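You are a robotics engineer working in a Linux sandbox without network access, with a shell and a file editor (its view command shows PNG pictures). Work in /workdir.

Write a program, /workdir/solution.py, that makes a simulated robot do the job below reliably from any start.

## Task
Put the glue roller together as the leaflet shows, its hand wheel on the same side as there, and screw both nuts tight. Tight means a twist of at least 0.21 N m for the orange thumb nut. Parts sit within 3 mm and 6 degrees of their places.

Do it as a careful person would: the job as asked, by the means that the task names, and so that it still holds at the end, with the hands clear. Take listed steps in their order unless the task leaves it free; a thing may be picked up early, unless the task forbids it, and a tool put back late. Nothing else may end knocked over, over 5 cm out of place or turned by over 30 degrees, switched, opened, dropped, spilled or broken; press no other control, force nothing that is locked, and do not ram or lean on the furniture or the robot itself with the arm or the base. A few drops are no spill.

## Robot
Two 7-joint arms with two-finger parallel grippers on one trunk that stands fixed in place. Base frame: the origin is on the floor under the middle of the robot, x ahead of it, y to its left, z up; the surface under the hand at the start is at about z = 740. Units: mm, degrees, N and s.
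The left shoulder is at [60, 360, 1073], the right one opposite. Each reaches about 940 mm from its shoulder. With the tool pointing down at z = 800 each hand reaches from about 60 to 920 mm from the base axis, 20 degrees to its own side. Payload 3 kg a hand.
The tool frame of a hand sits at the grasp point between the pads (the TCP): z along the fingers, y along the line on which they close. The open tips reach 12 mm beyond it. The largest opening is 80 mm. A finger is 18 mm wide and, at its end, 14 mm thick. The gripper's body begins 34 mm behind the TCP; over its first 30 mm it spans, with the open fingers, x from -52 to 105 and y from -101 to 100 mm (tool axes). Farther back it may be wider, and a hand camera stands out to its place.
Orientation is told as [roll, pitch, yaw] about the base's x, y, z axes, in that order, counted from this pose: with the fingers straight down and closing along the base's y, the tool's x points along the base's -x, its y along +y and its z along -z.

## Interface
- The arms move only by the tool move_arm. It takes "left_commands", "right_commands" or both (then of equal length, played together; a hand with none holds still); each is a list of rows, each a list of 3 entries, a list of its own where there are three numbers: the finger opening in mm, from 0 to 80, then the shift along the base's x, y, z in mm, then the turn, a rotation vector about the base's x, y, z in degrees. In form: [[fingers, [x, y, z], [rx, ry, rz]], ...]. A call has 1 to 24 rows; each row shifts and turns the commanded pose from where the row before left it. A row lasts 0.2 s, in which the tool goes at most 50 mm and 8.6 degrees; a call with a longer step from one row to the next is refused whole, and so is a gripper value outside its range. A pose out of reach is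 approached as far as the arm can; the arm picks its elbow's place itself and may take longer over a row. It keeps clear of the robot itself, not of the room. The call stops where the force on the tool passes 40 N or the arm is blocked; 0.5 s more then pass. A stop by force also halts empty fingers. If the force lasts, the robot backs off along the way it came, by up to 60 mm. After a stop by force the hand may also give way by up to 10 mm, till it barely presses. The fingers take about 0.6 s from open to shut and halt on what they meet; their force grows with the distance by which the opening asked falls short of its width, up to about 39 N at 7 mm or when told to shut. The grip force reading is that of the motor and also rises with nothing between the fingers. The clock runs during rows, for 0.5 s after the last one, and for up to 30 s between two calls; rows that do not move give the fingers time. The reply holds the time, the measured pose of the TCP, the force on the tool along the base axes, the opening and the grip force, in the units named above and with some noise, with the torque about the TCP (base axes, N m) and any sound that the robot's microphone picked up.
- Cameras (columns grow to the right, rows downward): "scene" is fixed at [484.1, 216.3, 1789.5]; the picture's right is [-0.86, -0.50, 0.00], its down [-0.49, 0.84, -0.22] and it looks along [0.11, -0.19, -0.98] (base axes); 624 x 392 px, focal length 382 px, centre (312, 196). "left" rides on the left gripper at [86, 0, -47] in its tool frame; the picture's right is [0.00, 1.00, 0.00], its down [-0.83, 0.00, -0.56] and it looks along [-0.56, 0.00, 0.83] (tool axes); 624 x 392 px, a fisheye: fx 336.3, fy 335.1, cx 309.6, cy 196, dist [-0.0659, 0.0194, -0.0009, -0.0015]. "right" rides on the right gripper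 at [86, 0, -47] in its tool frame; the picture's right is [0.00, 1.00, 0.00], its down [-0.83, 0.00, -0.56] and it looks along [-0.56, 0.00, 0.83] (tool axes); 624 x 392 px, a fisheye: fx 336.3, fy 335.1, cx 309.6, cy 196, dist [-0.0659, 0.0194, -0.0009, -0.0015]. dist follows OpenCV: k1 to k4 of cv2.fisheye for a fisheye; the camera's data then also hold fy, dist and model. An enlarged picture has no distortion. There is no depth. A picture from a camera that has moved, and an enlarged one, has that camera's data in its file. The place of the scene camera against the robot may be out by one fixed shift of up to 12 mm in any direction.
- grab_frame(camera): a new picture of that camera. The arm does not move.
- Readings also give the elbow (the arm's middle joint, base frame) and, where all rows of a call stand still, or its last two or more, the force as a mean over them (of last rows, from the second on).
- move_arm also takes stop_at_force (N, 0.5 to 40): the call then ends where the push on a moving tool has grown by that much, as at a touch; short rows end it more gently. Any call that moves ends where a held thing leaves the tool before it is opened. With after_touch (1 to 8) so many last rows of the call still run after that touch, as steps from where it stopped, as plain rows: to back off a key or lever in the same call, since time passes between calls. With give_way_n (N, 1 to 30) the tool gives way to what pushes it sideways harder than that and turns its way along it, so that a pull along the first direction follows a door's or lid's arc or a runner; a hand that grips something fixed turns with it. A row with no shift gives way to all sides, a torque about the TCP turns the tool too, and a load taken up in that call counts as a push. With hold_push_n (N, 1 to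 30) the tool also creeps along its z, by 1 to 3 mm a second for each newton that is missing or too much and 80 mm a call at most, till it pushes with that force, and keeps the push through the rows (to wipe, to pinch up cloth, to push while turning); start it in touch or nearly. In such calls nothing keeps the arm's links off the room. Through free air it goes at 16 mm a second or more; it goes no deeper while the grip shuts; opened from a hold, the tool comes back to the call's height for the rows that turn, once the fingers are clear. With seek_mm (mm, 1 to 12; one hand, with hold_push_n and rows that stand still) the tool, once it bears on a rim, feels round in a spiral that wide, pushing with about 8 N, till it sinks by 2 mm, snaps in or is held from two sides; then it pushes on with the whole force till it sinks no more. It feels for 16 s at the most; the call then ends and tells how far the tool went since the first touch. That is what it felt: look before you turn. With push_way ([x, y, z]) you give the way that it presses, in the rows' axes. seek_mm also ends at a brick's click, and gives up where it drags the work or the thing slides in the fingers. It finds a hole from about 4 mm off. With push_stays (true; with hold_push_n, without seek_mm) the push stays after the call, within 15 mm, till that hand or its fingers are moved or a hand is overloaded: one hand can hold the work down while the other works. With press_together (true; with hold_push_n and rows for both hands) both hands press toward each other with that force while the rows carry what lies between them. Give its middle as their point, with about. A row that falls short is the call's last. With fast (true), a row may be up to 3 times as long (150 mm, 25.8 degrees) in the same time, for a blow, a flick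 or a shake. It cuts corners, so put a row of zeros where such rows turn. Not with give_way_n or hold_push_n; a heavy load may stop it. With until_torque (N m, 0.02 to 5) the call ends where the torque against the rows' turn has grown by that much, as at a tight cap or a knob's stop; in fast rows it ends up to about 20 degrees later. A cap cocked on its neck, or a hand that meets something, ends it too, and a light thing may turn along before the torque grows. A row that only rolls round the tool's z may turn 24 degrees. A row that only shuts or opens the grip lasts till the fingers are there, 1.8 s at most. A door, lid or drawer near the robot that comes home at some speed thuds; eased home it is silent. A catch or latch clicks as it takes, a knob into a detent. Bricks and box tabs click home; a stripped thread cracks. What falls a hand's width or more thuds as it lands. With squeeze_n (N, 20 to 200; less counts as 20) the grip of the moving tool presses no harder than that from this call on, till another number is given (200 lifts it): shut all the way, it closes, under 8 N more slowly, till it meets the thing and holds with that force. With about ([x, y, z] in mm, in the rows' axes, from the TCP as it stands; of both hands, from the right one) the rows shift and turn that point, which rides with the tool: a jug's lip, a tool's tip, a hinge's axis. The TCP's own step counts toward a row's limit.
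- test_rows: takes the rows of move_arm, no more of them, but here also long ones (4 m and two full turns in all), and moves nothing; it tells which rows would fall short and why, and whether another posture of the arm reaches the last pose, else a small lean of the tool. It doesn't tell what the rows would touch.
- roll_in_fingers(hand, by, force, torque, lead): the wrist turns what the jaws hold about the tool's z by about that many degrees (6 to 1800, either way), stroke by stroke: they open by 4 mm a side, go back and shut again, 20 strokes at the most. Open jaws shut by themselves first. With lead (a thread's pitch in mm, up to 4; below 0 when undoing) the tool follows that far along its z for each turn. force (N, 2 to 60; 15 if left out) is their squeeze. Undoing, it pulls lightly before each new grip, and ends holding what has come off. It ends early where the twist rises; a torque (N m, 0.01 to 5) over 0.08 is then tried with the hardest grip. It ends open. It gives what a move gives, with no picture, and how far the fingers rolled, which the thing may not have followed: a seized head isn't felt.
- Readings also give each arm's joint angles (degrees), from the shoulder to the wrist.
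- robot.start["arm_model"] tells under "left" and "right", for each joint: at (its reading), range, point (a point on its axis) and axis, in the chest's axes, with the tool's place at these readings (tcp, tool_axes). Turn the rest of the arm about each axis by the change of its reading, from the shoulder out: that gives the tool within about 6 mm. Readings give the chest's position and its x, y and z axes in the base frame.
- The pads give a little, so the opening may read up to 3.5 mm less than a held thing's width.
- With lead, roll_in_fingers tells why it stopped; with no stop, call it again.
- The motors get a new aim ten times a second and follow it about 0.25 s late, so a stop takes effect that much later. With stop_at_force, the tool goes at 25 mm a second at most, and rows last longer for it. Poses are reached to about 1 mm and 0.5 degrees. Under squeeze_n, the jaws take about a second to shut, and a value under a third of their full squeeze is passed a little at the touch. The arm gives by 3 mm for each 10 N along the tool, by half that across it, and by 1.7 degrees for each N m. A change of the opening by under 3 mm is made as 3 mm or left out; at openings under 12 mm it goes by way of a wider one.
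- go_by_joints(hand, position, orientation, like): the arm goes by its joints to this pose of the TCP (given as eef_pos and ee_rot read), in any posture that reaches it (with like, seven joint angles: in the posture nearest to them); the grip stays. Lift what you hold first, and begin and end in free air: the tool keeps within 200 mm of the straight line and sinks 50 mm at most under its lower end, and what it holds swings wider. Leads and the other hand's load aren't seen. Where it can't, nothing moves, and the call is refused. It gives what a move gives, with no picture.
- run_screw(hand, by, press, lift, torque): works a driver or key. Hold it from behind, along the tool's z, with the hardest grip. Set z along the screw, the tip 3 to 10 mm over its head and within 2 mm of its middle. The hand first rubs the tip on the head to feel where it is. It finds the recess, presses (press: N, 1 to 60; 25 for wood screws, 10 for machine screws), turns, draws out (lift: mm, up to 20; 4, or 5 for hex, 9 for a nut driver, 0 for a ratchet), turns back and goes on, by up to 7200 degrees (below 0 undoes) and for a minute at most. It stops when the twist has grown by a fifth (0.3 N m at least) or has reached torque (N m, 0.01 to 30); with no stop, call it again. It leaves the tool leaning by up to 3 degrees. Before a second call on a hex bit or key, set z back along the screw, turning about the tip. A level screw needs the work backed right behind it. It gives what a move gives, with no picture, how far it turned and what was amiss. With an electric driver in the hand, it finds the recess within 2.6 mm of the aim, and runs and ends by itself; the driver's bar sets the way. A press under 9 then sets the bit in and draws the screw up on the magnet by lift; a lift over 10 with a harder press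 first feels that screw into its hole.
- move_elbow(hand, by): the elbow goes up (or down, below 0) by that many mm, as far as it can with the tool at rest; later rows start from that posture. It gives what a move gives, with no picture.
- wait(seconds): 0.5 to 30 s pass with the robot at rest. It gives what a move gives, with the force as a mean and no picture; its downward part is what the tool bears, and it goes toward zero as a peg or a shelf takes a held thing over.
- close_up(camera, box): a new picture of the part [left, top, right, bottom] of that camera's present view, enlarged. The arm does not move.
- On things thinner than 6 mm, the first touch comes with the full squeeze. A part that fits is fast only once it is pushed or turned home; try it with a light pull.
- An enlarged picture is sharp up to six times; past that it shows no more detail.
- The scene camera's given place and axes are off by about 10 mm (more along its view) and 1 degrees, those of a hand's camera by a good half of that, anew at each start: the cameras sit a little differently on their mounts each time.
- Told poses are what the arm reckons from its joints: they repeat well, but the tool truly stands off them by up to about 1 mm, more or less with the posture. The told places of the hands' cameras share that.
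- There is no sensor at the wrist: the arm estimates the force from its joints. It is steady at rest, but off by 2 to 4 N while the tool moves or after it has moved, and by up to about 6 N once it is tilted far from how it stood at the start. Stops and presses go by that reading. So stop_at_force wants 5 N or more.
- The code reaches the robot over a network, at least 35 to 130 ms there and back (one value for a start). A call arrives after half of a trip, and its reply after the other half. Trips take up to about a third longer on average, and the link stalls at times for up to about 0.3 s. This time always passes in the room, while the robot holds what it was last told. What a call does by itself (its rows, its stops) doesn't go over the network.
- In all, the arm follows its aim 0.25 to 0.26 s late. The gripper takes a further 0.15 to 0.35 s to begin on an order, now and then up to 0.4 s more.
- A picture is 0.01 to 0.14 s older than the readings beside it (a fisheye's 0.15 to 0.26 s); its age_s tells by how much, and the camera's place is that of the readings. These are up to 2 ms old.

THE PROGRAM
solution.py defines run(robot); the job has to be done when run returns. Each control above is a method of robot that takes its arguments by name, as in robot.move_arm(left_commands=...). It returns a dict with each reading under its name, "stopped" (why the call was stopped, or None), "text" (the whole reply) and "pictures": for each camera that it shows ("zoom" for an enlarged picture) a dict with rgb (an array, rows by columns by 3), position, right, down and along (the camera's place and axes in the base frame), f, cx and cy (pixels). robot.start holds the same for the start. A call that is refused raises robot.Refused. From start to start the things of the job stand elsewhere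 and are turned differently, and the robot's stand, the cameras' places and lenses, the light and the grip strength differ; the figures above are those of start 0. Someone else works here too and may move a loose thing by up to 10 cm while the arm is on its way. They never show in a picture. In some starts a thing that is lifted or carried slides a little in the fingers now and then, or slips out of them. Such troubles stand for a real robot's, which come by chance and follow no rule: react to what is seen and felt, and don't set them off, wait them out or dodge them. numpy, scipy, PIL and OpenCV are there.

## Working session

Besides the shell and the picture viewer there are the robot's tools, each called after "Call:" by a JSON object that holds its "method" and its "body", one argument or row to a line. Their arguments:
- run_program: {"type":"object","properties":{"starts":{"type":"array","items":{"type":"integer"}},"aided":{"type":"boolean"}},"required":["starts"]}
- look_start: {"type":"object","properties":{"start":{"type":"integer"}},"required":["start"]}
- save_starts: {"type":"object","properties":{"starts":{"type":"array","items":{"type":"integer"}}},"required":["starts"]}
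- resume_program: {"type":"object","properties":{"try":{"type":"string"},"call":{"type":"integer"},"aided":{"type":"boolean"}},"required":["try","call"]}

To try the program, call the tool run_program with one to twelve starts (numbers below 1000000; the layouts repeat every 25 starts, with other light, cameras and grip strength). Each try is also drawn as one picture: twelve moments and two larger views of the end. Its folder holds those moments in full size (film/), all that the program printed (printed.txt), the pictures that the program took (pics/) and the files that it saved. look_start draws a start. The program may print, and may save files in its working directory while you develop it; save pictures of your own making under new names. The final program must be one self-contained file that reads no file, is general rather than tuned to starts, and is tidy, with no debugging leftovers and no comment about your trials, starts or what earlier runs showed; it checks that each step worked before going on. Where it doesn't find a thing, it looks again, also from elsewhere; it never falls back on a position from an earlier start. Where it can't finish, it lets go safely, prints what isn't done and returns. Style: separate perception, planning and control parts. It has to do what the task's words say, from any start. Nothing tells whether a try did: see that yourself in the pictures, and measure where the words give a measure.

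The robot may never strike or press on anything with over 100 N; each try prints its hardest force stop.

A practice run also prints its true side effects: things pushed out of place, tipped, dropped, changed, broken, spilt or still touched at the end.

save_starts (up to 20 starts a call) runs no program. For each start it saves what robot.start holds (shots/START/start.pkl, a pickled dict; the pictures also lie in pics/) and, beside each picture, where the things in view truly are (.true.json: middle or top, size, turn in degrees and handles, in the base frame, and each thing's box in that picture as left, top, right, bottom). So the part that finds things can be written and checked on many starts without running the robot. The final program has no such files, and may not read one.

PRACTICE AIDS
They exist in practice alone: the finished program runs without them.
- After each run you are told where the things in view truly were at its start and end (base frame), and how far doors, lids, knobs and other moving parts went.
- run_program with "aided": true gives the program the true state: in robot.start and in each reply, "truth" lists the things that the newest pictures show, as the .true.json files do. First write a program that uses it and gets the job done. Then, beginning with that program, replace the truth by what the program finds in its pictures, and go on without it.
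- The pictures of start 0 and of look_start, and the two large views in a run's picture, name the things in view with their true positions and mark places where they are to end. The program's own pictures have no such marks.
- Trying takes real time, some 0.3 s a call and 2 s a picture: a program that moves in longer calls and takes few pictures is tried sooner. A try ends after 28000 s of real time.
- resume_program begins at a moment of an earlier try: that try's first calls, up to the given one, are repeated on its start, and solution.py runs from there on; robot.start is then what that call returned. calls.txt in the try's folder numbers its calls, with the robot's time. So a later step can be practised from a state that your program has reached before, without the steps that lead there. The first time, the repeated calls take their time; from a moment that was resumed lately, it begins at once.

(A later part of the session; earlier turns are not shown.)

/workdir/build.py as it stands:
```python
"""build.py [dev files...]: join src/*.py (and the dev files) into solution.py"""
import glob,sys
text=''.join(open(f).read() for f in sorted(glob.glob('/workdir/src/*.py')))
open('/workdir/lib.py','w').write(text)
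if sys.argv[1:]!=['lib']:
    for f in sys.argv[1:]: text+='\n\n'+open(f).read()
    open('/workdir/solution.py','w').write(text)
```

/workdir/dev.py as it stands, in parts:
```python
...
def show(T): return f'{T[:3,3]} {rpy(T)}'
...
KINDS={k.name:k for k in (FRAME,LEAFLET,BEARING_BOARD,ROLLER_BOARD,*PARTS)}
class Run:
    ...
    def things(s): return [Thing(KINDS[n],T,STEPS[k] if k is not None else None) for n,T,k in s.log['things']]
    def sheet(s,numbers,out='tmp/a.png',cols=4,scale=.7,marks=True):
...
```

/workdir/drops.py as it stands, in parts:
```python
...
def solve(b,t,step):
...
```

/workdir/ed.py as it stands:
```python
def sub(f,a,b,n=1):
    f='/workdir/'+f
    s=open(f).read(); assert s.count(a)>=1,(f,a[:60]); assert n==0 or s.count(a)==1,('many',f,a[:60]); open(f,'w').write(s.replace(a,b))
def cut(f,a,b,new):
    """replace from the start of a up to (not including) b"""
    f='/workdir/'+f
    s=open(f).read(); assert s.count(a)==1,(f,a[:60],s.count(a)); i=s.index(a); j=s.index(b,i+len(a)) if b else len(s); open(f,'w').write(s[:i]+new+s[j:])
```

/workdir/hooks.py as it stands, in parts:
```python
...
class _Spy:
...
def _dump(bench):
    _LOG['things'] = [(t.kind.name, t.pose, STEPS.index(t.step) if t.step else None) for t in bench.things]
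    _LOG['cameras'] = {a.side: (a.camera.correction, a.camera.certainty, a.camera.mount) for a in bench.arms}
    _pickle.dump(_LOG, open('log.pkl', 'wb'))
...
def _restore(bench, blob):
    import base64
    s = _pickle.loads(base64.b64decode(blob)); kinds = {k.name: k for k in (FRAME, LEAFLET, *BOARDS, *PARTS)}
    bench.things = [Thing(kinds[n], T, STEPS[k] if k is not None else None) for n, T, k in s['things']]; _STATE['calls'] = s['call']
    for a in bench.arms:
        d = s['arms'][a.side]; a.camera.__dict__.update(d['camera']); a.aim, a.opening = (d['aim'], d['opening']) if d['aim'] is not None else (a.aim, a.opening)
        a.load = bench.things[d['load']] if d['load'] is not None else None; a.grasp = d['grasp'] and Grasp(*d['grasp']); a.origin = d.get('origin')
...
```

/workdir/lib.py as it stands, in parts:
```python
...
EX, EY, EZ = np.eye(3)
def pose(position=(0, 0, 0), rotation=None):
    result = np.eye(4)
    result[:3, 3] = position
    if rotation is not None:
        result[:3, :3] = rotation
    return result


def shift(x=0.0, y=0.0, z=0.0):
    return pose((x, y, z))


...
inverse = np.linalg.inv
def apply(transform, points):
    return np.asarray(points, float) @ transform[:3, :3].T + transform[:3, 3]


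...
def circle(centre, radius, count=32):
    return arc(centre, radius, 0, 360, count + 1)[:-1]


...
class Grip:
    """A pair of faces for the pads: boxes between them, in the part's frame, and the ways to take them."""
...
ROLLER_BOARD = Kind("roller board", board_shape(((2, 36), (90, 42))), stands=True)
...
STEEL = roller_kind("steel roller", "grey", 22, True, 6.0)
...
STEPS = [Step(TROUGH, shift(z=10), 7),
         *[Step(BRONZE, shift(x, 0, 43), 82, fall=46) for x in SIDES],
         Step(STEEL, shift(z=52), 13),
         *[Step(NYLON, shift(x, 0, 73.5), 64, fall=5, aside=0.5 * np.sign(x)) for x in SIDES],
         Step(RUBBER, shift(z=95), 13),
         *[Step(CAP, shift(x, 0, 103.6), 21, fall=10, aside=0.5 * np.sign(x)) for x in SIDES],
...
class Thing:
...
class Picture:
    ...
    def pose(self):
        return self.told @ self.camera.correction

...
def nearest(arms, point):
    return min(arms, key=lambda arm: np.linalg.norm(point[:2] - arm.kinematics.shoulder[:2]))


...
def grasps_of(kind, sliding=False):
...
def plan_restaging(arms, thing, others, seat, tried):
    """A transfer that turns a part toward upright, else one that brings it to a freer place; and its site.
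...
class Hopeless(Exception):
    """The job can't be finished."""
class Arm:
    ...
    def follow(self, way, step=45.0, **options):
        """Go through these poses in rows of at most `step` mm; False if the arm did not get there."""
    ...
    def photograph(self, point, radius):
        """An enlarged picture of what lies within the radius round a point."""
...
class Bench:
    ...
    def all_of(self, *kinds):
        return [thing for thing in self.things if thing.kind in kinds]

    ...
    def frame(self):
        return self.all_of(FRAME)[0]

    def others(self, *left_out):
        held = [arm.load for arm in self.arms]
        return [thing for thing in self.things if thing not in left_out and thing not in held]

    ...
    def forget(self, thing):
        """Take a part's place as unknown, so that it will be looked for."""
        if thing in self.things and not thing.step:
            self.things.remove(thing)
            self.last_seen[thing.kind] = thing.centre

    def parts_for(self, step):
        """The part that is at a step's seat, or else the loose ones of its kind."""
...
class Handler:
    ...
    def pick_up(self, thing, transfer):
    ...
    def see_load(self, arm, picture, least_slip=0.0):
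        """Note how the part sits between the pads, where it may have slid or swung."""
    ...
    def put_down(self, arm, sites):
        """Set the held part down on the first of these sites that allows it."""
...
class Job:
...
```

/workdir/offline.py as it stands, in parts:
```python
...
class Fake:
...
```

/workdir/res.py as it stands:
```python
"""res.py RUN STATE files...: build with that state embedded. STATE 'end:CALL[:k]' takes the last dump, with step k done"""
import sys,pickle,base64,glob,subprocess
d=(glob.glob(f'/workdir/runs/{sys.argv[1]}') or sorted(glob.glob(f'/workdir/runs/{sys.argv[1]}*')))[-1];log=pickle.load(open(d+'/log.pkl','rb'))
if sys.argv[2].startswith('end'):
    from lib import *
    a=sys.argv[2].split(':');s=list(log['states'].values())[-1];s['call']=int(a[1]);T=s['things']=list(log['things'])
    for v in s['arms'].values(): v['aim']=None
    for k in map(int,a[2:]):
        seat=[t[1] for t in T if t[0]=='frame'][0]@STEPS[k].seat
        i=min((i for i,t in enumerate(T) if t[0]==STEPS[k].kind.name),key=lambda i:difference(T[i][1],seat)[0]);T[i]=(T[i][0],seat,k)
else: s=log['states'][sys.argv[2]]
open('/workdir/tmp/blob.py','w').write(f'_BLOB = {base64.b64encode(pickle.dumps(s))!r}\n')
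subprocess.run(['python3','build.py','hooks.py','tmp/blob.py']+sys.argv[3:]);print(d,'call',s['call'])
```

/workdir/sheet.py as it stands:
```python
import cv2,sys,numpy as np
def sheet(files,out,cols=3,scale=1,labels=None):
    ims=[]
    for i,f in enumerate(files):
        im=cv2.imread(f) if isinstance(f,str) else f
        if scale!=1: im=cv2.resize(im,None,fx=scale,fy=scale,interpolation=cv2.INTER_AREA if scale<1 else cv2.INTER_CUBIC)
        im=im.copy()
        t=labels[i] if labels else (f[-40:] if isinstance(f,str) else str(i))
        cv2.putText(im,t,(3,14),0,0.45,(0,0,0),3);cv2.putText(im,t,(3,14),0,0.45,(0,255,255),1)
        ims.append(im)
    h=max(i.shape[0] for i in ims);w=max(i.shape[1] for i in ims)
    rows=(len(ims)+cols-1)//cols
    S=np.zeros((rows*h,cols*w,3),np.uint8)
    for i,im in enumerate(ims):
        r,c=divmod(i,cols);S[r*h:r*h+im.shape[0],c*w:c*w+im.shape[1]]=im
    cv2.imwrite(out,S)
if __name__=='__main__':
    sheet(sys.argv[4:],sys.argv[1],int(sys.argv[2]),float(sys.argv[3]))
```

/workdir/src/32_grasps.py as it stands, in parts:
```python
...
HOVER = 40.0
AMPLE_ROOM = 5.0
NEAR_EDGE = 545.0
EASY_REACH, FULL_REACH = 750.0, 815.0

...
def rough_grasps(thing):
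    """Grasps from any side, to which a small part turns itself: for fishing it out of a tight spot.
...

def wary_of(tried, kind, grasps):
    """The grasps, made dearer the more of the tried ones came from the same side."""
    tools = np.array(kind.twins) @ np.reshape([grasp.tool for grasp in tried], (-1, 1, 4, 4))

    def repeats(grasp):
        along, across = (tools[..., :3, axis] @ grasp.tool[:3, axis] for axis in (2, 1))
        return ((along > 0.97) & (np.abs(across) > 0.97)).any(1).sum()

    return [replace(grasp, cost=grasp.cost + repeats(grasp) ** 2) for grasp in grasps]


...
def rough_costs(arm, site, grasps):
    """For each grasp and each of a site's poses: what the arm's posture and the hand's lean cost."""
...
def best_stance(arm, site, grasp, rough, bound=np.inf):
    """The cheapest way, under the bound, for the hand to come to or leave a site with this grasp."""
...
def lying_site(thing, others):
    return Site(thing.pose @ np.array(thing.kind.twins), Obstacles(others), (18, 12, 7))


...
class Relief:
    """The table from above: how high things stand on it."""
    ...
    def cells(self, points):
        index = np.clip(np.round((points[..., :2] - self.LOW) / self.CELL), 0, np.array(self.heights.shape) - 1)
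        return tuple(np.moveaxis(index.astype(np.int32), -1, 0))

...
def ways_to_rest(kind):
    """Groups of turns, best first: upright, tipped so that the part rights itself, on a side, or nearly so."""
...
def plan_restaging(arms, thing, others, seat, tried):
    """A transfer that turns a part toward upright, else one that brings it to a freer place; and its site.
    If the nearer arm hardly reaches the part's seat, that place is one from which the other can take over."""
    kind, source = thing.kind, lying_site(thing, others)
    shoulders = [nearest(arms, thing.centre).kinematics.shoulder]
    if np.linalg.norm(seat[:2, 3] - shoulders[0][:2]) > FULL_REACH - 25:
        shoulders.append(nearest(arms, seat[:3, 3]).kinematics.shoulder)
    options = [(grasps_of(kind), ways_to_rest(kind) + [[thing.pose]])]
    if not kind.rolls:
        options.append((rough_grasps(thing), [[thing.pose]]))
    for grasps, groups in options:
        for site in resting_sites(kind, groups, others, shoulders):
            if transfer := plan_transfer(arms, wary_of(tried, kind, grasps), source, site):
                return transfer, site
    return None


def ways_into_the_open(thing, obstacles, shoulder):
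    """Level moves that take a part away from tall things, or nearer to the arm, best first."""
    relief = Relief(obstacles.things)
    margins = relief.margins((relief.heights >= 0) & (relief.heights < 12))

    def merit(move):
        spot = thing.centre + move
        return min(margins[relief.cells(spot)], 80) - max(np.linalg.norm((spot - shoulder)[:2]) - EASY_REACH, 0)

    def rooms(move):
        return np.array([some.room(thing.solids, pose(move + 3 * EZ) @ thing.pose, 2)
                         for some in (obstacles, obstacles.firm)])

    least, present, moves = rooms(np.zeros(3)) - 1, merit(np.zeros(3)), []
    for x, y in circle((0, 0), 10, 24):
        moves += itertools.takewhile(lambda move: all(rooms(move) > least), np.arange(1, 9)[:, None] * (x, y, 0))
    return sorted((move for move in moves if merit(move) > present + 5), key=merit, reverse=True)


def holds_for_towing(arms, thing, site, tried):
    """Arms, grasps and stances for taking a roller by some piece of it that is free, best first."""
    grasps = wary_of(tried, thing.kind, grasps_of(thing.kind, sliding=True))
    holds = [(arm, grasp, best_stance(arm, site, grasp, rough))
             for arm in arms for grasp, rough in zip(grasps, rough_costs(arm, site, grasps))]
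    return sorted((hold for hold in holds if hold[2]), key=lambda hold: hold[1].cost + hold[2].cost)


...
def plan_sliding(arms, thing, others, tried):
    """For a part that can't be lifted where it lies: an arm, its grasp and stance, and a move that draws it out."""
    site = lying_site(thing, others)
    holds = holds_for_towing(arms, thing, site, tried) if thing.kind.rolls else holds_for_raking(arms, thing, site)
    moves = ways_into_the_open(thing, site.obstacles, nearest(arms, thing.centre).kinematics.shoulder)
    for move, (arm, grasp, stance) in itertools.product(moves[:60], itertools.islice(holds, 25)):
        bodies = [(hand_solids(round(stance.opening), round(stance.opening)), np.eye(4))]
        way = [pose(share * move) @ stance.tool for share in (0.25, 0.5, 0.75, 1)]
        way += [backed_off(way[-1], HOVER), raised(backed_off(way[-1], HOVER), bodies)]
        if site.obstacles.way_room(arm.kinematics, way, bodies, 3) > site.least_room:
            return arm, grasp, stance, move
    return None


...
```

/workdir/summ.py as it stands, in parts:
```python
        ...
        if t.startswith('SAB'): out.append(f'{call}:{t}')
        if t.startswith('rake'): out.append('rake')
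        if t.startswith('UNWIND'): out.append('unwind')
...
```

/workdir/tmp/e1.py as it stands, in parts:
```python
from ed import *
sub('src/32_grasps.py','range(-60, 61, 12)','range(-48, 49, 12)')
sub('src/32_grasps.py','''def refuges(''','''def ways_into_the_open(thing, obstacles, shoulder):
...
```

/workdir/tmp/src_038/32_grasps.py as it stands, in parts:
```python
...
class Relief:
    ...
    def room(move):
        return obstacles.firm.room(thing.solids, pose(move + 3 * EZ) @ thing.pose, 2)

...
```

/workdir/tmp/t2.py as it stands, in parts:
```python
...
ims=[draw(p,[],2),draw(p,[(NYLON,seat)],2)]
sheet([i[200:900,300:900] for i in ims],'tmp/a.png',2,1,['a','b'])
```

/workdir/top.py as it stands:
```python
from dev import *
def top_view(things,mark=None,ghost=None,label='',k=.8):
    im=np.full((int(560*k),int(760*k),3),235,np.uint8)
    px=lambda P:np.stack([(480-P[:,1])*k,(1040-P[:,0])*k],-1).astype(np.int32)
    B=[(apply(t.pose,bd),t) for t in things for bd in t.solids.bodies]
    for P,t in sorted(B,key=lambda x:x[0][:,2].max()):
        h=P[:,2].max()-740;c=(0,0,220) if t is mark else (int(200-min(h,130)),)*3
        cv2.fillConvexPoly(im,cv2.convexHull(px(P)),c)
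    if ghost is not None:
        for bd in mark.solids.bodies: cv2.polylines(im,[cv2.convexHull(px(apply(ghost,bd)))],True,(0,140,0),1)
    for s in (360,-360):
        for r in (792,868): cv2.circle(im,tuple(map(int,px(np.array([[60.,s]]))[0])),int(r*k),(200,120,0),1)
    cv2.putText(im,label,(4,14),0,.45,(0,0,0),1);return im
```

```bash
cd /workdir && cut -c1-220 runs/040_start216/log.txt; cat > tmp/s.py <<'E'
from dev import *
for off in range(-9,10):
  for a in (0,15,-15,30,-30):
    STEEL.grips=(Grip(EY,[((45,-8,-3),(61,8,3))],(9,),(off,),(a,)),);grasps_of.cache_clear()
    for g in grasps_of(STEEL): print(off,a,g.tool[:3,3],round(g.cost,1))
E
./py tmp/s.py
```

```text
[400 0s r405] [array([57. ,  0. ,  6.3]), array([57. ,  0. ,  6.3]), array([59. ,  0. ,  6.3]), array([59. ,  0. ,  6.3]), array([58.8,  0. ,  6.2]), array([58.8,  0. ,  6.2]), array([60.9,  0. ,  6.2]), array([60.9,  0.
Traceback (most recent call last):
  File "solution.py", line 2730, in run
    tr,site=plan_restaging(bench.arms,t,bench.others(t),bench.frame.pose@STEPS[3].seat,[])
    ^^^^^^^
TypeError: cannot unpack non-iterable NoneType object
-9 0 [62.   0.   6.3] 28.0
-9 0 [62.   0.   6.3] 27.7
-9 15 [61.85  0.   -1.73] 27.6
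-9 15 [61.85  0.   -1.73] 27.6
-9 -15 [60.66  0.    6.19] 27.5
-8 0 [61.   0.   6.3] 27.1
-8 0 [61.   0.   6.3] 26.8
-8 15 [61.85  0.    2.13] 26.6
-8 15 [61.85  0.    2.13] 26.7
-8 -15 [59.62  0.    6.19] 26.7
-8 30 [62.65  0.    0.71] 26.6
-7 0 [60.   0.   6.3] 26.4
-7 0 [60.   0.   6.3] 26.0
-7 15 [61.85  0.    6.  ] 25.8
-7 15 [61.85  0.    6.  ] 25.9
-7 30 [62.65  0.    2.71] 25.6
-7 30 [62.65  0.    2.71] 25.7
-6 0 [59.   0.   6.3] 25.6
-6 0 [59.   0.   6.3] 25.3
-6 15 [60.87  0.    6.19] 25.1
-6 15 [60.87  0.    6.19] 25.2
-6 30 [62.65  0.    4.71] 25.2
-6 30 [62.65  0.    4.71] 25.3
-5 0 [58.   0.   6.3] 24.9
-5 0 [58.   0.   6.3] 24.6
-5 15 [59.83  0.    6.19] 24.4
-5 15 [59.83  0.    6.19] 24.5
-5 30 [62.16  0.    5.86] 25.0
-5 30 [62.16  0.    5.86] 25.1
-4 0 [57.   0.   6.3] 24.3
-4 0 [57.   0.   6.3] 24.0
-4 15 [58.8   0.    6.19] 23.7
-4 15 [58.8   0.    6.19] 23.8
-4 30 [61.    0.    5.86] 24.2
-4 30 [61.    0.    5.86] 24.4
-3 0 [56.   0.   6.3] 23.7
-3 0 [56.   0.   6.3] 23.4
```

```bash
cd /workdir && cat > tmp/ex_sh.py <<'E'
def run(robot):
    job = Job(_Spy(robot)); bench = job.bench; _restore(bench,_BLOB); h=job.handler
    t=bench.all_of(STEEL)[0]
    try:
      for grips in (STEEL.grips,(Grip(EY,[((45,-8,-3),(61,8,3))],(9,),(-3,-4),(0,15)),),(Grip(EY,[((-45,-22,-5),(45,22,5))],(10,),(-34,),(0,15,-15)),)):
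        STEEL.grips=grips;grasps_of.cache_clear()
        tr,site=plan_restaging(bench.arms,t,bench.others(t),bench.frame.pose@STEPS[3].seat,[])
        h.pick_up(t,tr);arm=tr.arm
        for k in range(2):
            arm.follow([shift(0,0,10)@arm.aim,shift(-30,0,10)@arm.aim,arm.aim],35)
            h.see_load(arm, arm.photograph(apply(arm.tool, 15 * EZ), 130));_say(arm.force,arm.moment,arm.gap)
        h.put_down(arm,[site]);bench.forget(t);t=bench.parts_for(STEPS[3])[0]
    except Exception: _tb.print_exc(file=_sys.stdout, limit=-3)
    _dump(bench)
E
./py res.py 038_start216 step2 tmp/ex_sh.py
```

```text
/workdir/runs/038_start216 call 400
```

Call:
{"method": "resume_program", "body": {
  "try": "038_start216",
  "call": 400
}}

```text
start 216: the program ran to its end; ended at 827 s after 119 calls; force stops 0; side effects: none; picture: runs/041_start216/film.png
truly, at the start (base frame, mm): glue roller frame middle [774.0, -20.0, 804.0], turned -110.0 degrees; glue trough middle [567.0, 293.0, 762.0], turned 118.0 degrees; steel glue roller middle [798.0, 247.0, 778.0], turned -90.0 degrees; rubber pressure roller middle [710.0, 260.0, 772.0], turned -90.0 degrees; bronze bottom bearing middle [700.0, -228.0, 757.0], turned -87.0 degrees; tall nylon bearing middle [835.0, -187.0, 769.0], turned -129.0 degrees; blue cap bearing middle [796.0, -321.0, 757.0], turned -90.0 degrees; bridge bar middle [543.0, -312.0, 744.0], turned 60.0 degrees; bronze bottom bearing middle [854.0, -318.0, 753.0], turned 144.0 degrees; tall nylon bearing middle [829.0, -255.0, 769.0], turned -24.0 degrees; blue cap bearing middle [624.0, -342.0, 757.0], turned -147.0 degrees; bridge bar middle [713.0, -383.0, 752.0], turned -90.0 degrees; feed table middle [570.0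, -194.0, 759.0], turned -41.0 degrees; orange thumb nut middle [643.0, -413.0, 756.0], turned 118.0 degrees; orange thumb nut middle [862.0, -374.0, 748.0], turned 52.0 degrees; roller board middle [708.0, 250.0, 761.0], turned -90.0 degrees
truly, at the end (base frame, mm): glue roller frame middle [647.0, -3.0, 804.0], turned -88.0 degrees; glue trough middle [666.0, -3.0, 765.0], turned 91.0 degrees; steel glue roller middle [637.0, 313.0, 770.0], turned 60.0 degrees; rubber pressure roller middle [710.0, 260.0, 772.0], turned -90.0 degrees; bronze bottom bearing middle [663.0, 69.0, 783.0], turned -88.0 degrees; tall nylon bearing middle [835.0, -187.0, 769.0], turned -129.0 degrees; blue cap bearing middle [796.0, -321.0, 757.0], turned -90.0 degrees; bridge bar middle [543.0, -312.0, 744.0], turned 60.0 degrees; bronze bottom bearing middle [667.0, -74.0, 783.0], turned 92.0 degrees; tall nylon bearing middle [829.0, -255.0, 769.0], turned -24.0 degrees; blue cap bearing middle [624.0, -342.0, 757.0], turned -147.0 degrees; bridge bar middle [713.0, -383.0, 752.0], turned -90.0 degrees; feed table middle [570.0, -194.0, 759.0], turned -41.0 degrees; orange thumb nut middle [643.0, -413.0, 756.0], turned 118.0 degrees; orange thumb nut middle [862.0, -374.0, 748.0], turned 52.0 degrees; roller board middle [708.0, 250.0, 761.0], turned -90.0 degrees
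```

```bash
cd /workdir && cut -c1-220 runs/041_start216/log.txt
```

```text
[400 0s r0] take steel roller [798.4 246.9 778.5] left w44 tcp[10.8  0.   3.5] lean 10 open 62 cost 1.4+0.6
[407 666s r10]   best steel roller p[0] 0.70 seen 0.99 tint 0.70 [798.3 259.5 777.4] [ -0.3  -0.  -90. ] n1 moved [ 0.4 -0.1 -1. ] [-0.3  0.1 -0.1]
[411 672s r13] take -> gap 43.4 F[-1.   0.7 -0.2] M[ 0.1 -0.2  0.1] tcp[10.4 -0.2  3.9]
[415 676s r17]   best steel roller p[1] 0.63 seen 0.99 tint 0.77 [798.  260.2 817.9] [ -0.3   0.2 -90. ] n1 moved [-0.2 -0.4  0. ] [0.  0.2 0.2]
[415 676s r17] pick_up -> gap 43.4 F[-1.2  1.1 -4.4] M[ 0.  -0.3 -0.2] tcp[10.7  0.1  3.9] [ 0.   9.5 -0.2] x[-0. -1. -0.]
[418 678s r20]   best steel roller p[2] 0.63 seen 0.99 tint 0.77 [797.3 259.7 817.8] [ -0.3   0.2 -90. ] n1 moved [ 0. -0. -0.] [0.  0.  0.2]
[418 678s r20] [-1.3  0.1 -4.7] [ 0.  -0.2  0.1] 43.4
[421 680s r24]   best steel roller p[3] 0.62 seen 0.99 tint 0.77 [798.1 259.8 817.7] [ -0.3   0.2 -90. ] n1 moved [-0.  -0.1 -0. ] [ 0.  -0.   0.2]
[421 680s r24] [ 0.6  1.  -5. ] [ 0.  -0.1  0.1] 43.4
[421 680s r24] put_down steel roller
[428 698s r35] STOPPED move_arm stopped in row 5 (left hand): touch
[429 699s r36] STOPPED move_arm stopped in row 4 (left hand): touch
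[429 699s r36] lower -> 15.0 left -0.3 F[-0.1  2.7 -1.9]
[431 703s r37] put_down -> [634.7 311.8 817.1]
[435 707s r40] patches grey 641,313 a4094 | white 642,317 a5414
[435 707s r40] patches 
[442 716s r47]   search steel roller p[5, 6] 0.76 seen 1.00 tint 0.77 [631.8 299.2 769.1] [ 0.   0.1 59.8] 
[442 716s r47] take steel roller [638.3 310.5 770. ] left w16 tcp[56.   0.   6.3] lean 0 open 34 cost 23.4+0.8
[447 725s r52]   best steel roller p[7] 0.75 seen 1.00 tint 0.57 [631.1 299.  769.3] [ 0.5  0.2 59.7] n1 moved [-0.5  0.4 -0.8] [ 0.5  0.2 -0.1]
[451 731s r56] take -> gap 15.7 F[-1.8  1.2  0.3] M[ 0.  -0.2  0. ] tcp[56.4 -0.6  6.8]
[455 734s r61]   best steel roller p[8] 0.17 seen 0.66 tint 0.32 [631.4 299.6 809.2] [ 0.8 -0.9 59.4] n1 moved [ 0.8 -1.3 -0.5] [-0.  -1.  -0.1]
[455 734s r61]   best steel roller p[8] 0.97 seen 1.00 tint 0.17 [632.  302.7 788.5] [  0.9 -22.5  59.1] n46 moved [  2.7   0.8 -20.7] [  0.  -21.6   0. ]
[455 734s r61] pick_up -> gap 15.7 F[ 0.7  1.8 -5.5] M[-0.   0.   0.1] tcp[59.3 -0.1  5.6] [ -35.9   -0.  -176.4] x[0.5 0.8 0.4]
[458 737s r65]   best steel roller p[9] 0.91 seen 1.00 tint 0.13 [632.9 301.8 787.8] [  0.8 -22.9  59.1] n1 moved [-0.1 -0.1 -0.9] [-0.  -0.5 -0. ]
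[458 737s r65] [-0.5  1.8 -1.3] [-0.3  0.1  0.1] 15.7
[461 740s r68]   best steel roller p[10] 0.95 seen 1.00 tint 0.22 [632.8 302.5 786.6] [  0.9 -23.3  59. ] n1 moved [-0.1 -0.  -0.8] [-0.  -0.3 -0. ]
[461 740s r68] [-2.6  2.9 -0.8] [-0.3 -0.   0.1] 15.7
[461 740s r68] put_down steel roller
[467 754s r80] lower -> 15.0 left -3.6 F[0.6 2.2 0.2]
[469 758s r82] put_down -> [658.7 353.9 816.2]
[472 761s r85] patches grey 671,373 a979 | grey 621,285 a3126 | white 639,319 a4340
[472 761s r85] patches 
[479 770s r92]   search steel roller p[12, 13] 0.69 seen 0.81 tint 0.75 [630.  302.5 768.9] [-0.  -0.2 60.4] 
[479 770s r92] take steel roller [636.4 313.8 770.2] left w44 tcp[34.   0.   7.3] lean 0 open 62 cost 9.0+0.7
[485 780s r99]   best steel roller p[14] 0.71 seen 1.00 tint 0.83 [629.8 302.5 769.2] [ 1.1  0.  60.4] n1 moved [-0.1  0.1 -0.9] [ 1.1  0.2 -0. ]
[489 786s r103] take -> gap 43.0 F[-0.3  2.2  0.4] M[-0.1 -0.2  0.1] tcp[34.2 -0.4  7.7]
[493 790s r107]   best steel roller p[15] 0.82 seen 0.95 tint 0.90 [629.8 302.2 809.1] [ 1.3  0.4 60.3] n1 moved [-0.3 -0.4 -0.1] [ 0.   0.1 -0.2]
[493 790s r107] pick_up -> gap 43.0 F[-1.1  0.7 -5.7] M[ 0.1 -0.2 -0. ] tcp[34.4  0.1  7.9] [-0.  -0.2  0.2] x[ 0.5  0.9 -0. ]
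[496 792s r111]   best steel roller p[16] 0.82 seen 0.95 tint 0.87 [629.2 302.4 809.5] [ 1.3  0.4 60.4] n1 moved [ 0.   0.1 -0. ] [ 0.  -0.  -0.2]
[496 792s r111] [-1.1  1.  -3.8] [ 0.1 -0.2  0.1] 43.0
[499 795s r114]   best steel roller p[17] 0.82 seen 0.95 tint 0.90 [629.1 302.4 809.2] [ 1.3  0.4 60.4] n1 moved [-0.   0.1 -0. ] [ 0.  -0.  -0.2]
[499 795s r114] [-1.7  1.7 -5.1] [-0.1 -0.4  0.1] 43.0
[499 795s r114] put_down steel roller
[506 809s r126] lower -> 15.0 left -2.9 F[ 0.6  0.6 -3.4]
[508 812s r129] put_down -> [646.8 331.6 817.7]
[512 818s r133] patches grey 651,309 a4560 | white 651,312 a5517
[512 818s r133] patches 
[519 826s r140]   search steel roller p[19, 20] 0.75 seen 1.00 tint 0.77 [630.8 302.  769.3] [ 0.   0.1 59.8] 
```

```bash
cd /workdir && cat > tmp/e.py <<'E'
from ed import *
sub('src/32_grasps.py','''    options = [(grasps_of(kind), ways_to_rest(kind) + [[thing.pose]])]
    if not kind.rolls:
        options.append((rough_grasps(thing), [[thing.pose]]))
''','''    options = [(grasps_of(kind), ways_to_rest(kind) + [[thing.pose]]), (makeshift_grasps(thing), [[thing.pose]])]
''')
sub('src/32_grasps.py','''def wary_of(''','''def makeshift_grasps(thing):
    """For a roller, the handles that are near enough to its balance to lift it by; else rough grasps."""
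    kind = thing.kind
    if not kind.rolls:
        return rough_grasps(thing)
    return [grasp for grasp in grasps_of(kind, sliding=True)
            if kind.weight * abs(grasp.tool[0, 3] - kind.balance) < MOST_LEVERAGE]


def wary_of(''')
sub('src/32_grasps.py','''AMPLE_ROOM = 5.0
''','''AMPLE_ROOM = 5.0
MOST_LEVERAGE = 185.0
''')
cut('src/32_grasps.py','def ways_into_the_open','def holds_for_towing','''def ways_into_the_open(arm, thing, site):
    """Level moves that take a part to where it can be lifted, away from tall things or nearer to the arm,
    best first."""
    obstacles, relief = site.obstacles, Relief(site.obstacles.things)
    margins = relief.margins((relief.heights >= 0) & (relief.heights < 12))
    grasps = sorted(grasps_of(thing.kind), key=lambda grasp: grasp.cost)[:40]

    def merit(move):
        spot, there = thing.centre + move, replace(site, poses=pose(move) @ site.poses, least_room=3.0)
        liftable = any(best_stance(arm, there, *option) for option in zip(grasps, rough_costs(arm, there, grasps)))
        return (100 * liftable + min(margins[relief.cells(spot)], 80)
                - max(np.linalg.norm((spot - arm.kinematics.shoulder)[:2]) - EASY_REACH, 0))

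    def rooms(move):
        return np.array([some.room(thing.solids, pose(move + 3 * EZ) @ thing.pose, 2)
                         for some in (obstacles, obstacles.firm)])

    least, present, moves = rooms(np.zeros(3)) - 1, merit(np.zeros(3)), []
    for x, y in circle((0, 0), 10, 24):
        moves += itertools.takewhile(lambda move: all(rooms(move) > least), np.arange(1, 9)[:, None] * (x, y, 0))
    merits = np.array([merit(move) for move in moves])
    return [moves[k] for k in np.argsort(-merits) if merits[k] > present + 5]


''')
sub('src/32_grasps.py','ways_into_the_open(thing, site.obstacles, nearest(arms, thing.centre).kinematics.shoulder)','ways_into_the_open(nearest(arms, thing.centre), thing, site)')
E
./py tmp/e.py;python3 build.py lib; cp tmp/bad1.pkl tmp/badA.pkl; cp tmp/bad2.pkl tmp/badB.pkl; cat > tmp/s.py <<'E'
from drops import *
B=pickle.load(open('tmp/badA.pkl','rb'))+pickle.load(open('tmp/badB.pkl','rb'))
for i,(s,k,T,a,z,log) in enumerate(B):
    b=Bench(Fake(s));b.things=[Thing(KINDS[n],P,STEPS[j] if j is not None else None) for n,P,j in T];t=Thing(STEPS[k].kind,a);b.things.append(t);t0=time.time()
    site=lying_site(t,b.others(t));print(i,'holds',len(holds_for_towing(b.arms,t,site,[])),'moves',len(ways_into_the_open(b.arms[0],t,site)),solve(b,t,STEPS[k]),round(time.time()-t0))
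E
./py tmp/s.py
```

```text
0 holds 0 moves 72 (False, []) 2
1 holds 0 moves 55 (False, []) 1
2 holds 0 moves 2 (False, []) 1
3 holds 5 moves 16 (True, ['tow106:50/21', '5']) 3
4 holds 0 moves 77 (False, []) 1
5 holds 0 moves 21 (False, []) 1
6 holds 4 moves 10 (True, ['4']) 2
7 holds 10 moves 1 (False, ['tow106:20/10']) 12
8 holds 0 moves 26 (False, []) 0
9 holds 0 moves 79 (False, []) 1
10 holds 1 moves 12 (False, ['tow106:20/30', 'tow76:30/30']) 1
11 holds 1 moves 13 (False, ['tow106:70/1', 'tow106:10/1']) 5
12 holds 0 moves 77 (False, []) 3
13 holds 13 moves 0 (False, []) 12
```

```bash
cd /workdir && cat > tmp/s.py <<'E'
from drops import *
from top import top_view
B=pickle.load(open('tmp/badA.pkl','rb'))+pickle.load(open('tmp/badB.pkl','rb'));ims=[]
for i in (7,13):
    s,k,T,a,z,log=B[i]
    b=Bench(Fake(s));b.things=[Thing(KINDS[n],P,STEPS[j] if j is not None else None) for n,P,j in T];t=Thing(STEPS[k].kind,a);b.things.append(t);t0=time.time()
    site=lying_site(t,b.others(t));O=site.obstacles;arm=b.arms[0]
    print(show(inverse(b.all_of(ROLLER_BOARD)[0].pose)@a))
    G=sorted(grasps_of(STEEL),key=lambda g:g.cost)
    for dx in range(-10,41,10):
        row=[]
        for dy in range(-10,61,10):
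            m=np.array([dx,dy,0.]);there=replace(site,poses=pose(m)@site.poses)
            rm=O.room(t.solids,pose(m+3*EZ)@a,2);L=[j for j,o in enumerate(zip(G,rough_costs(arm,there,G))) if best_stance(arm,there,*o)]
            row.append(f'{rm:5.1f}/{len(L):2d}')
        print(dx,' '.join(row))
    ims.append(top_view(b.things,t,None,'',2)[300:800,150:900])
sheet(ims,'tmp/a.png',2,1,['',''])
E
./py tmp/s.py
```

```text
[-9.26 53.56 31.25] [-0.   -1.   -6.03]
-10  -1.5/ 0  -2.4/ 0  -2.9/ 0  -3.3/ 0  -5.6/ 0  -4.1/ 0  -4.2/ 0  -7.0/ 0
0   2.0/ 0   2.0/ 0   2.0/ 0   1.6/ 0  -3.3/ 0  -2.3/ 0  -1.0/ 0  -3.6/ 0
10  -1.8/50  -0.4/45  -1.6/39  -0.8/38  -6.5/36 -11.2/21 -10.7/ 0  -9.4/ 0
20  -4.7/61  -4.0/63  -3.9/64  -4.4/66  -7.8/64 -17.6/51 -19.7/33 -19.2/24
30  -4.7/56  -4.1/57  -4.5/59  -5.2/61  -9.0/63 -18.1/64 -20.1/66 -19.4/28
40  -4.3/14  -4.9/14  -4.4/32  -4.6/45  -9.4/45 -18.5/55 -20.3/58 -20.7/62
[-1.14 56.77 31.25] [ 0.   -1.   -5.55]
-10   2.0/ 0   1.7/ 0   1.3/ 0   1.4/ 0  -1.1/ 0  -3.8/ 0  -1.3/ 0   1.1/ 0
0   1.8/ 0   2.0/ 0   2.0/ 0   2.0/ 0   2.0/ 0  -6.6/ 7  -6.8/ 6  -6.0/ 0
10   0.5/65  -3.7/65  -2.8/66  -4.2/66  -4.4/66  -8.5/64 -15.8/50 -15.8/33
20  -3.6/66  -4.2/66  -5.0/66  -4.8/66  -4.7/66  -9.3/64 -18.9/50 -20.3/33
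30  -4.8/66  -4.7/66  -4.8/66  -4.5/66  -4.8/66  -9.5/66 -18.7/66 -19.8/66
40  -5.3/64  -4.0/64  -4.6/65  -4.7/66  -5.0/64  -9.4/53 -18.4/39 -19.4/33
```

View /workdir/tmp/a.png

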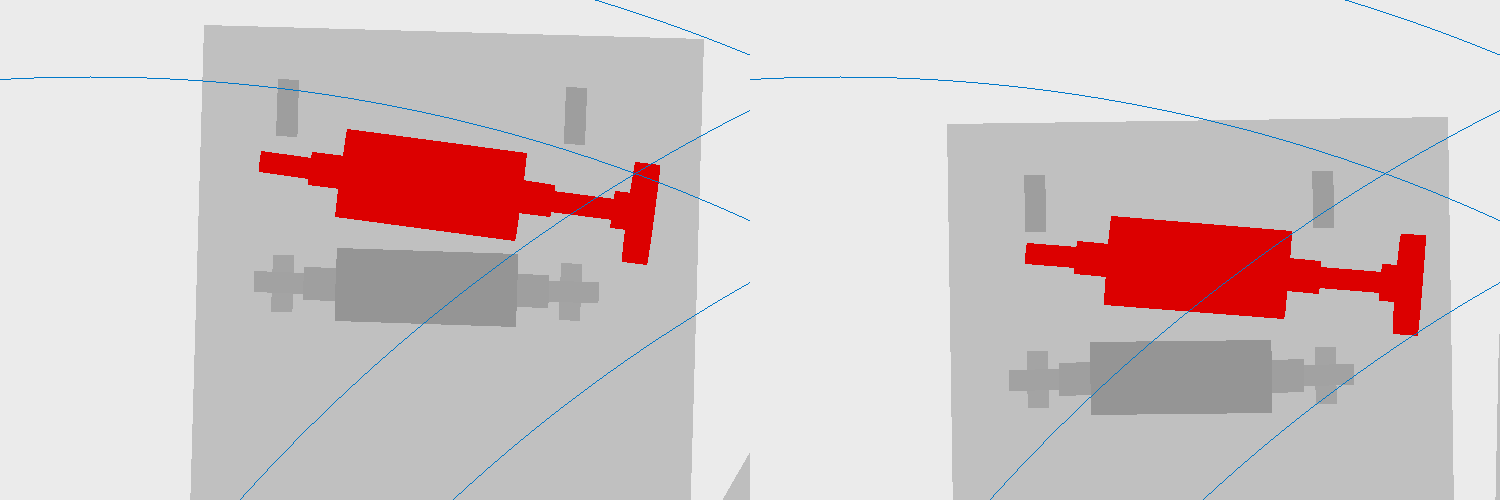

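```bash
cd /workdir && cat > tmp/e.py <<'E'
from ed import *
sub('src/32_grasps.py','''    least, present, moves = rooms(np.zeros(3)) - 1, merit(np.zeros(3)), []
    for x, y in circle((0, 0), 10, 24):
        moves += itertools.takewhile(lambda move: all(rooms(move) > least), np.arange(1, 9)[:, None] * (x, y, 0))
''','''    least, present, moves = rooms(np.zeros(3)) - (5 if thing.kind.rolls else 1), merit(np.zeros(3)), []
    for x, y in circle((0, 0), 1, 24):
        line = np.outer((6, 12, 20, 30, 40, 50, 60, 70, 80), (x, y, 0))
        moves += itertools.takewhile(lambda move: all(rooms(move) > least), line)
''')
sub('src/32_grasps.py','''    best first."""
    obstacles, relief''','''    best first. A roller may graze something on the way, as it swings aside."""
    obstacles, relief''')
E
./py tmp/e.py;python3 build.py lib; cat > tmp/s.py <<'E'
from drops import *
B=pickle.load(open('tmp/badA.pkl','rb'))+pickle.load(open('tmp/badB.pkl','rb'))
for i,(s,k,T,a,z,log) in enumerate(B):
    b=Bench(Fake(s));b.things=[Thing(KINDS[n],P,STEPS[j] if j is not None else None) for n,P,j in T];t=Thing(STEPS[k].kind,a);b.things.append(t);t0=time.time()
    site=lying_site(t,b.others(t));print(i,'holds',len(holds_for_towing(b.arms,t,site,[])),'moves',len(ways_into_the_open(b.arms[0],t,site)),solve(b,t,STEPS[k]),round(time.time()-t0))
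E
./py tmp/s.py & ./py rolls.py 3 20 | sed 's/ok() //g'; wait
```

```text
0 holds 0 moves 89 (False, []) 3
1 holds 0 moves 78 (False, []) 1
2 holds 0 moves 35 (False, []) 1
3 holds 5 moves 30 (True, ['tow106:80/21', '5']) 5
4 holds 0 moves 81 (False, []) 2
5 holds 0 moves 42 (False, []) 1
6 holds 4 moves 32 (True, ['4']) 5
7 holds 10 moves 1 (False, ['tow106:20/10']) 29
8 holds 0 moves 51 (False, []) 1
9 holds 0 moves 90 (False, []) 1
10 holds 1 moves 62 (True, ['tow106:30/30', 'tow76:80/20']) 4
11 holds 1 moves 26 (True, ['tow106:80/1', 'tow106:80/1']) 7
12 holds 0 moves 94 (False, []) 3
13 holds 13 moves 5 (True, ['tow106:20/1']) 28
038_start212 steel roller ok(0) ok(4) ok(1) ok(0) ok(tow106:80/10,0) ok(0) ok()
038_start216 steel roller ok(tow-76:40/20,1) ok(1) ok(tow106:80/30,0) ok(tow-78:80/27) ok(tow-78:40/27,1) ok(1) ok()
038_start209 steel roller ok(tow106:60/1,tow106:70/1,0) ok(0) ok(tow-78:80/27,0) ok(tow106:30/30,tow76:40/30,tow76:60/20,0) ok(0) ok(6) NO()@[893.  45. 765.] h-85 d891 ok(tow106:80/30) ok(tow-46:80/32) ok(tow106:6/30,tow76:40/30,tow76:30/30) ok(tow106:80/21,6) ok(tow-38:80/21) ok(tow106:50/4,4,0)
038_start209 rubber roller ok(0) ok(0) NO()@[887. 189. 763.] h84 d845 ok()
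038_start220 steel roller ok(tow106:80/20) NO()@[908. 109. 763.] h-97 d884 ok(0) ok(tow106:80/20) ok(1) ok(0) ok(tow106:30/20,0) ok(5) ok()
038_start220 rubber roller ok(0) ok(1) ok(4) ok()
Counter({('steel roller', True): 78, ('rubber roller', True): 39, ('steel roller', False): 2, ('rubber roller', False): 1})
```

```bash
cd /workdir && sed -i 's/least_room=3.0)/least_room=2.0)/' src/32_grasps.py && sed -i "s/if t.startswith('rake'): out.append('rake')/if t.startswith('slide'): out.append(t.split()[-1])/" summ.py && cat > tmp/ex_upto.py <<'E'
_advance = Job.advance
def _adv(self, step):
    if STEPS.index(step) > _LAST: raise Hopeless('enough')
    return _advance(self, step)
Job.advance = _adv
E
echo "_LAST=3" > tmp/last.py; ./py res.py 038_start212 end:337 tmp/last.py tmp/ex_upto.py ex_job.py
```

```text
/workdir/runs/038_start212 call 337
```

Call:
{"method": "resume_program", "body": {
  "try": "038_start212",
  "call": 337
}}

```text
start 212: the program ran to its end; ended at 796 s after 119 calls; force stops 0; side effects: none; picture: runs/042_start212/film.png
truly, at the start (base frame, mm): glue roller frame middle [749.0, -8.0, 804.0], turned -104.0 degrees; glue trough middle [545.0, 367.0, 761.0], turned 113.0 degrees; steel glue roller middle [825.0, 340.0, 769.0], turned -145.0 degrees; rubber pressure roller middle [685.0, 296.0, 772.0], turned -93.0 degrees; bronze bottom bearing middle [713.0, -197.0, 757.0], turned -90.0 degrees; tall nylon bearing middle [768.0, -174.0, 769.0], turned 155.0 degrees; blue cap bearing middle [856.0, -274.0, 749.0], turned 150.0 degrees; bridge bar middle [783.0, -256.0, 752.0], turned 43.0 degrees; bronze bottom bearing middle [754.0, -335.0, 757.0], turned -48.0 degrees; tall nylon bearing middle [676.0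, -401.0, 769.0], turned -135.0 degrees; blue cap bearing middle [811.0, -319.0, 757.0], turned 2.0 degrees; bridge bar middle [877.0, -356.0, 744.0], turned -93.0 degrees; feed table middle [612.0, -252.0, 760.0], turned 159.0 degrees; orange thumb nut middle [669.0, -336.0, 756.0], turned -178.0 degrees; orange thumb nut middle [566.0, -406.0, 751.0], turned 71.0 degrees; bearing board middle [708.0, -290.0, 744.0], turned -90.0 degrees
truly, at the end (base frame, mm): glue roller frame middle [674.0, -7.0, 804.0], turned -65.0 degrees; glue trough middle [691.0, 0.0, 765.0], turned 116.0 degrees; steel glue roller middle [696.0, -12.0, 792.0], turned -65.0 degrees; rubber pressure roller middle [685.0, 296.0, 772.0], turned -93.0 degrees; bronze bottom bearing middle [721.0, -64.0, 783.0], turned 115.0 degrees; tall nylon bearing middle [768.0, -174.0, 769.0], turned 155.0 degrees; blue cap bearing middle [856.0, -274.0, 749.0], turned 150.0 degrees; bridge bar middle [783.0, -256.0, 752.0], turned 43.0 degrees; bronze bottom bearing middle [660.0, 67.0, 783.0], turned -65.0 degrees; tall nylon bearing middle [676.0, -401.0, 769.0], turned -135.0 degrees; blue cap bearing middle [811.0, -319.0, 757.0], turned 2.0 degrees; bridge bar middle [877.0, -356.0, 744.0], turned -93.0 degrees; feed table middle [612.0, -252.0, 760.0], turned 159.0 degrees; orange thumb nut middle [669.0, -336.0, 756.0], turned -178.0 degrees; orange thumb nut middle [566.0, -406.0, 751.0], turned 71.0 degrees
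```

```bash
cd /workdir && cut -c1-200 runs/042_start212/log.txt | grep -v "frame p\|misfit"
```

```text
[337 0s r279] STATE surveyed rss 105
[337 0s r279] STATE dragged rss 105
[345 596s r289] patches white 665,-527 a1299 | grey 506,-10 a351 | gold 951,-407 a14973 | grey 815,-537 a343 | white 817,-537 a336 | white 876,-522 a199 | white 935,-508 a126
[359 618s r306] patches grey 899,237 a3563 | white 895,236 a4826
[366 629s r315]   search steel roller p[8, 9] 0.78 seen 1.00 tint 0.65 [910.2 255.  762.6] [   0.    -1.  -137.9] 
[366 629s r316] slide steel roller [900.6 246.3 763.5] [ 0. 80.  0.] lean 10 tow
[366 629s r316] take steel roller [900.6 246.3 763.5] left w12 tcp[106.    0.   26.3] lean 10 open 30 cost 0.8+0.6
[371 640s r323]   best steel roller p[10] 0.77 seen 1.00 tint 0.50 [909.8 254.6 762.7] [   9.8   -1.  -137.9] n1 moved [ 0.5 -0.1 -0.6] [-0.2  0.1  0.1]
[375 646s r326] take -> gap 12.5 F[ 1.7  2.9 -1.2] M[-0.1  0.2 -0. ] tcp[105.8   0.3  26.6]
[381 657s r336] patches grey 906,309 a3640 | white 905,310 a4650
[381 657s r336] patches 
[388 667s r343]   search steel roller p[12, 13] 0.76 seen 1.00 tint 0.65 [915.1 329.2 762.4] [   0.    -1.  -137.8] 
[388 667s r344] take steel roller [905.4 320.5 763.5] left w44 tcp[11.9  0.   3.6] lean 21 open 62 cost 1.3+2.2
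[395 684s r354]   best steel roller p[14] 0.63 seen 1.00 tint 0.67 [915.  329.1 762.7] [  10.5   -1.2 -137.8] n1 moved [ 0.1 -0.1 -0.6] [ 0.5 -0.2  0. ]
[399 690s r358] take -> gap 43.4 F[ 1.3  2.7 -3. ] M[-0.2 -0.2  0. ] tcp[12.3  0.1  3.5]
[403 694s r363]   best steel roller p[15] 0.68 seen 0.72 tint 0.78 [914.8 329.4 803. ] [  10.3   -0.8 -137.7] n1 moved [ 0.3 -0.2  0.6] [0.  0.4 0. ]
[403 694s r363] pick_up -> gap 43.4 F[ 1.7  2.3 -6.4] M[-0.2  0.2  0.1] tcp[12.   0.3  3. ] [ 0.  19.5 -0. ] x[-0.7 -0.7  0. ]
[403 694s r363] put_down steel roller
[410 714s r383] lower -> 15.0 left -3.1 F[ 1.1  3.3 -4.5]
[412 718s r385] put_down -> [610.9 348.3 813.1]
[415 721s r388] patches grey 614,353 a4241 | white 616,357 a5506
[415 721s r388] patches 
[421 730s r395]   search steel roller p[17, 18] 0.76 seen 1.00 tint 0.75 [605.9 337.8 769.1] [ 0.   0.  59.9] 
[421 730s r396] take steel roller [612.5 349.1 770. ] left w44 tcp[-0.6  0.   3.5] lean 10 open 62 cost 2.1+1.8
[426 743s r404]   best steel roller p[19] 0.74 seen 1.00 tint 0.73 [606.1 337.4 769.8] [-0.7  0.2 59.9] n1 moved [-0.2 -0.4 -0.3] [-0.7  0.1 -0. ]
[430 750s r409] take -> gap 43.3 F[0.8 1.8 1.8] M[-0.2  0.3  0.1] tcp[-0.8  0.4  3.8]
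[434 754s r414]   best steel roller p[20] 0.85 seen 1.00 tint 0.80 [605.6 337.3 809.2] [-0.5  0.3 59.8] n1 moved [-0.2  0.1 -0.4] [-0.   0.1  0.3]
[434 754s r414] pick_up -> gap 43.3 F[ 1.6  1.9 -4.9] M[-0.1  0.4  0.1] tcp[-0.6  0.2  4.2] [-0.  -9.6 -0.3] x[ 0.5  0.9 -0. ]
[438 761s r423]   best steel roller p[21] 0.79 seen 1.00 tint 0.67 [689.9   0.8 920. ] [  0.2  -0.3 -64.6] n1 moved [-0.   0.1  0.1] [-0.  -0.   0.3]
[442 768s r432]   best steel roller p[22] 0.88 seen 0.81 tint 0.46 [690.7   1.2 804.9] [ -0.3  -0.1 -65.1] n1 moved [-0.   0.1  0.1] [-0.  -0.   0.3]
[442 768s r432] line_up -> steel roller lean 10 fall 0.0 open 54 cost 1.7 depth 13.2
[445 774s r438] STOPPED move_arm stopped in row 7 (left hand): touch
[446 776s r441] STOPPED move_arm stopped in row 4 (left hand): touch
[446 776s r441] lower -> 13.2 left -0.1 F[ 0.7  2.6 -4.1]
[452 787s r447]   best steel roller p[23] 0.79 seen 0.93 tint 0.83 [690.9   0.7 791.2] [ -0.8  -0.2 -64.9] n4 moved [ 0.7  0.  -1.1] [-0.8 -0.3  0.1]
[452 787s r447] inspect -> steel roller True 0.79
[452 787s r447] STATE step3 rss 224
Traceback (most recent call last):
  File "solution.py", line 2757, in run
    job.persist(partial(job.advance, step), 10 if '_BLOB' not in globals() else 6)
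    ~~~~~~~~~~~^^^^^^^^^^^^^^^^^^^^^^^^^^^^^^^^^^^^^^^^^^^^^^^^^^^^^^^^^^^^^^^^^^^
  File "solution.py", line 2508, in persist
    if action():
       ~~~~~~^^
  File "solution.py", line 2742, in _adv
    if STEPS.index(step) > _LAST: raise Hopeless('enough')
                                  ^^^^^^^^^^^^^^^^^^^^^^^^
<run_path>.Hopeless: enough
[456 796s r452] left 10
```

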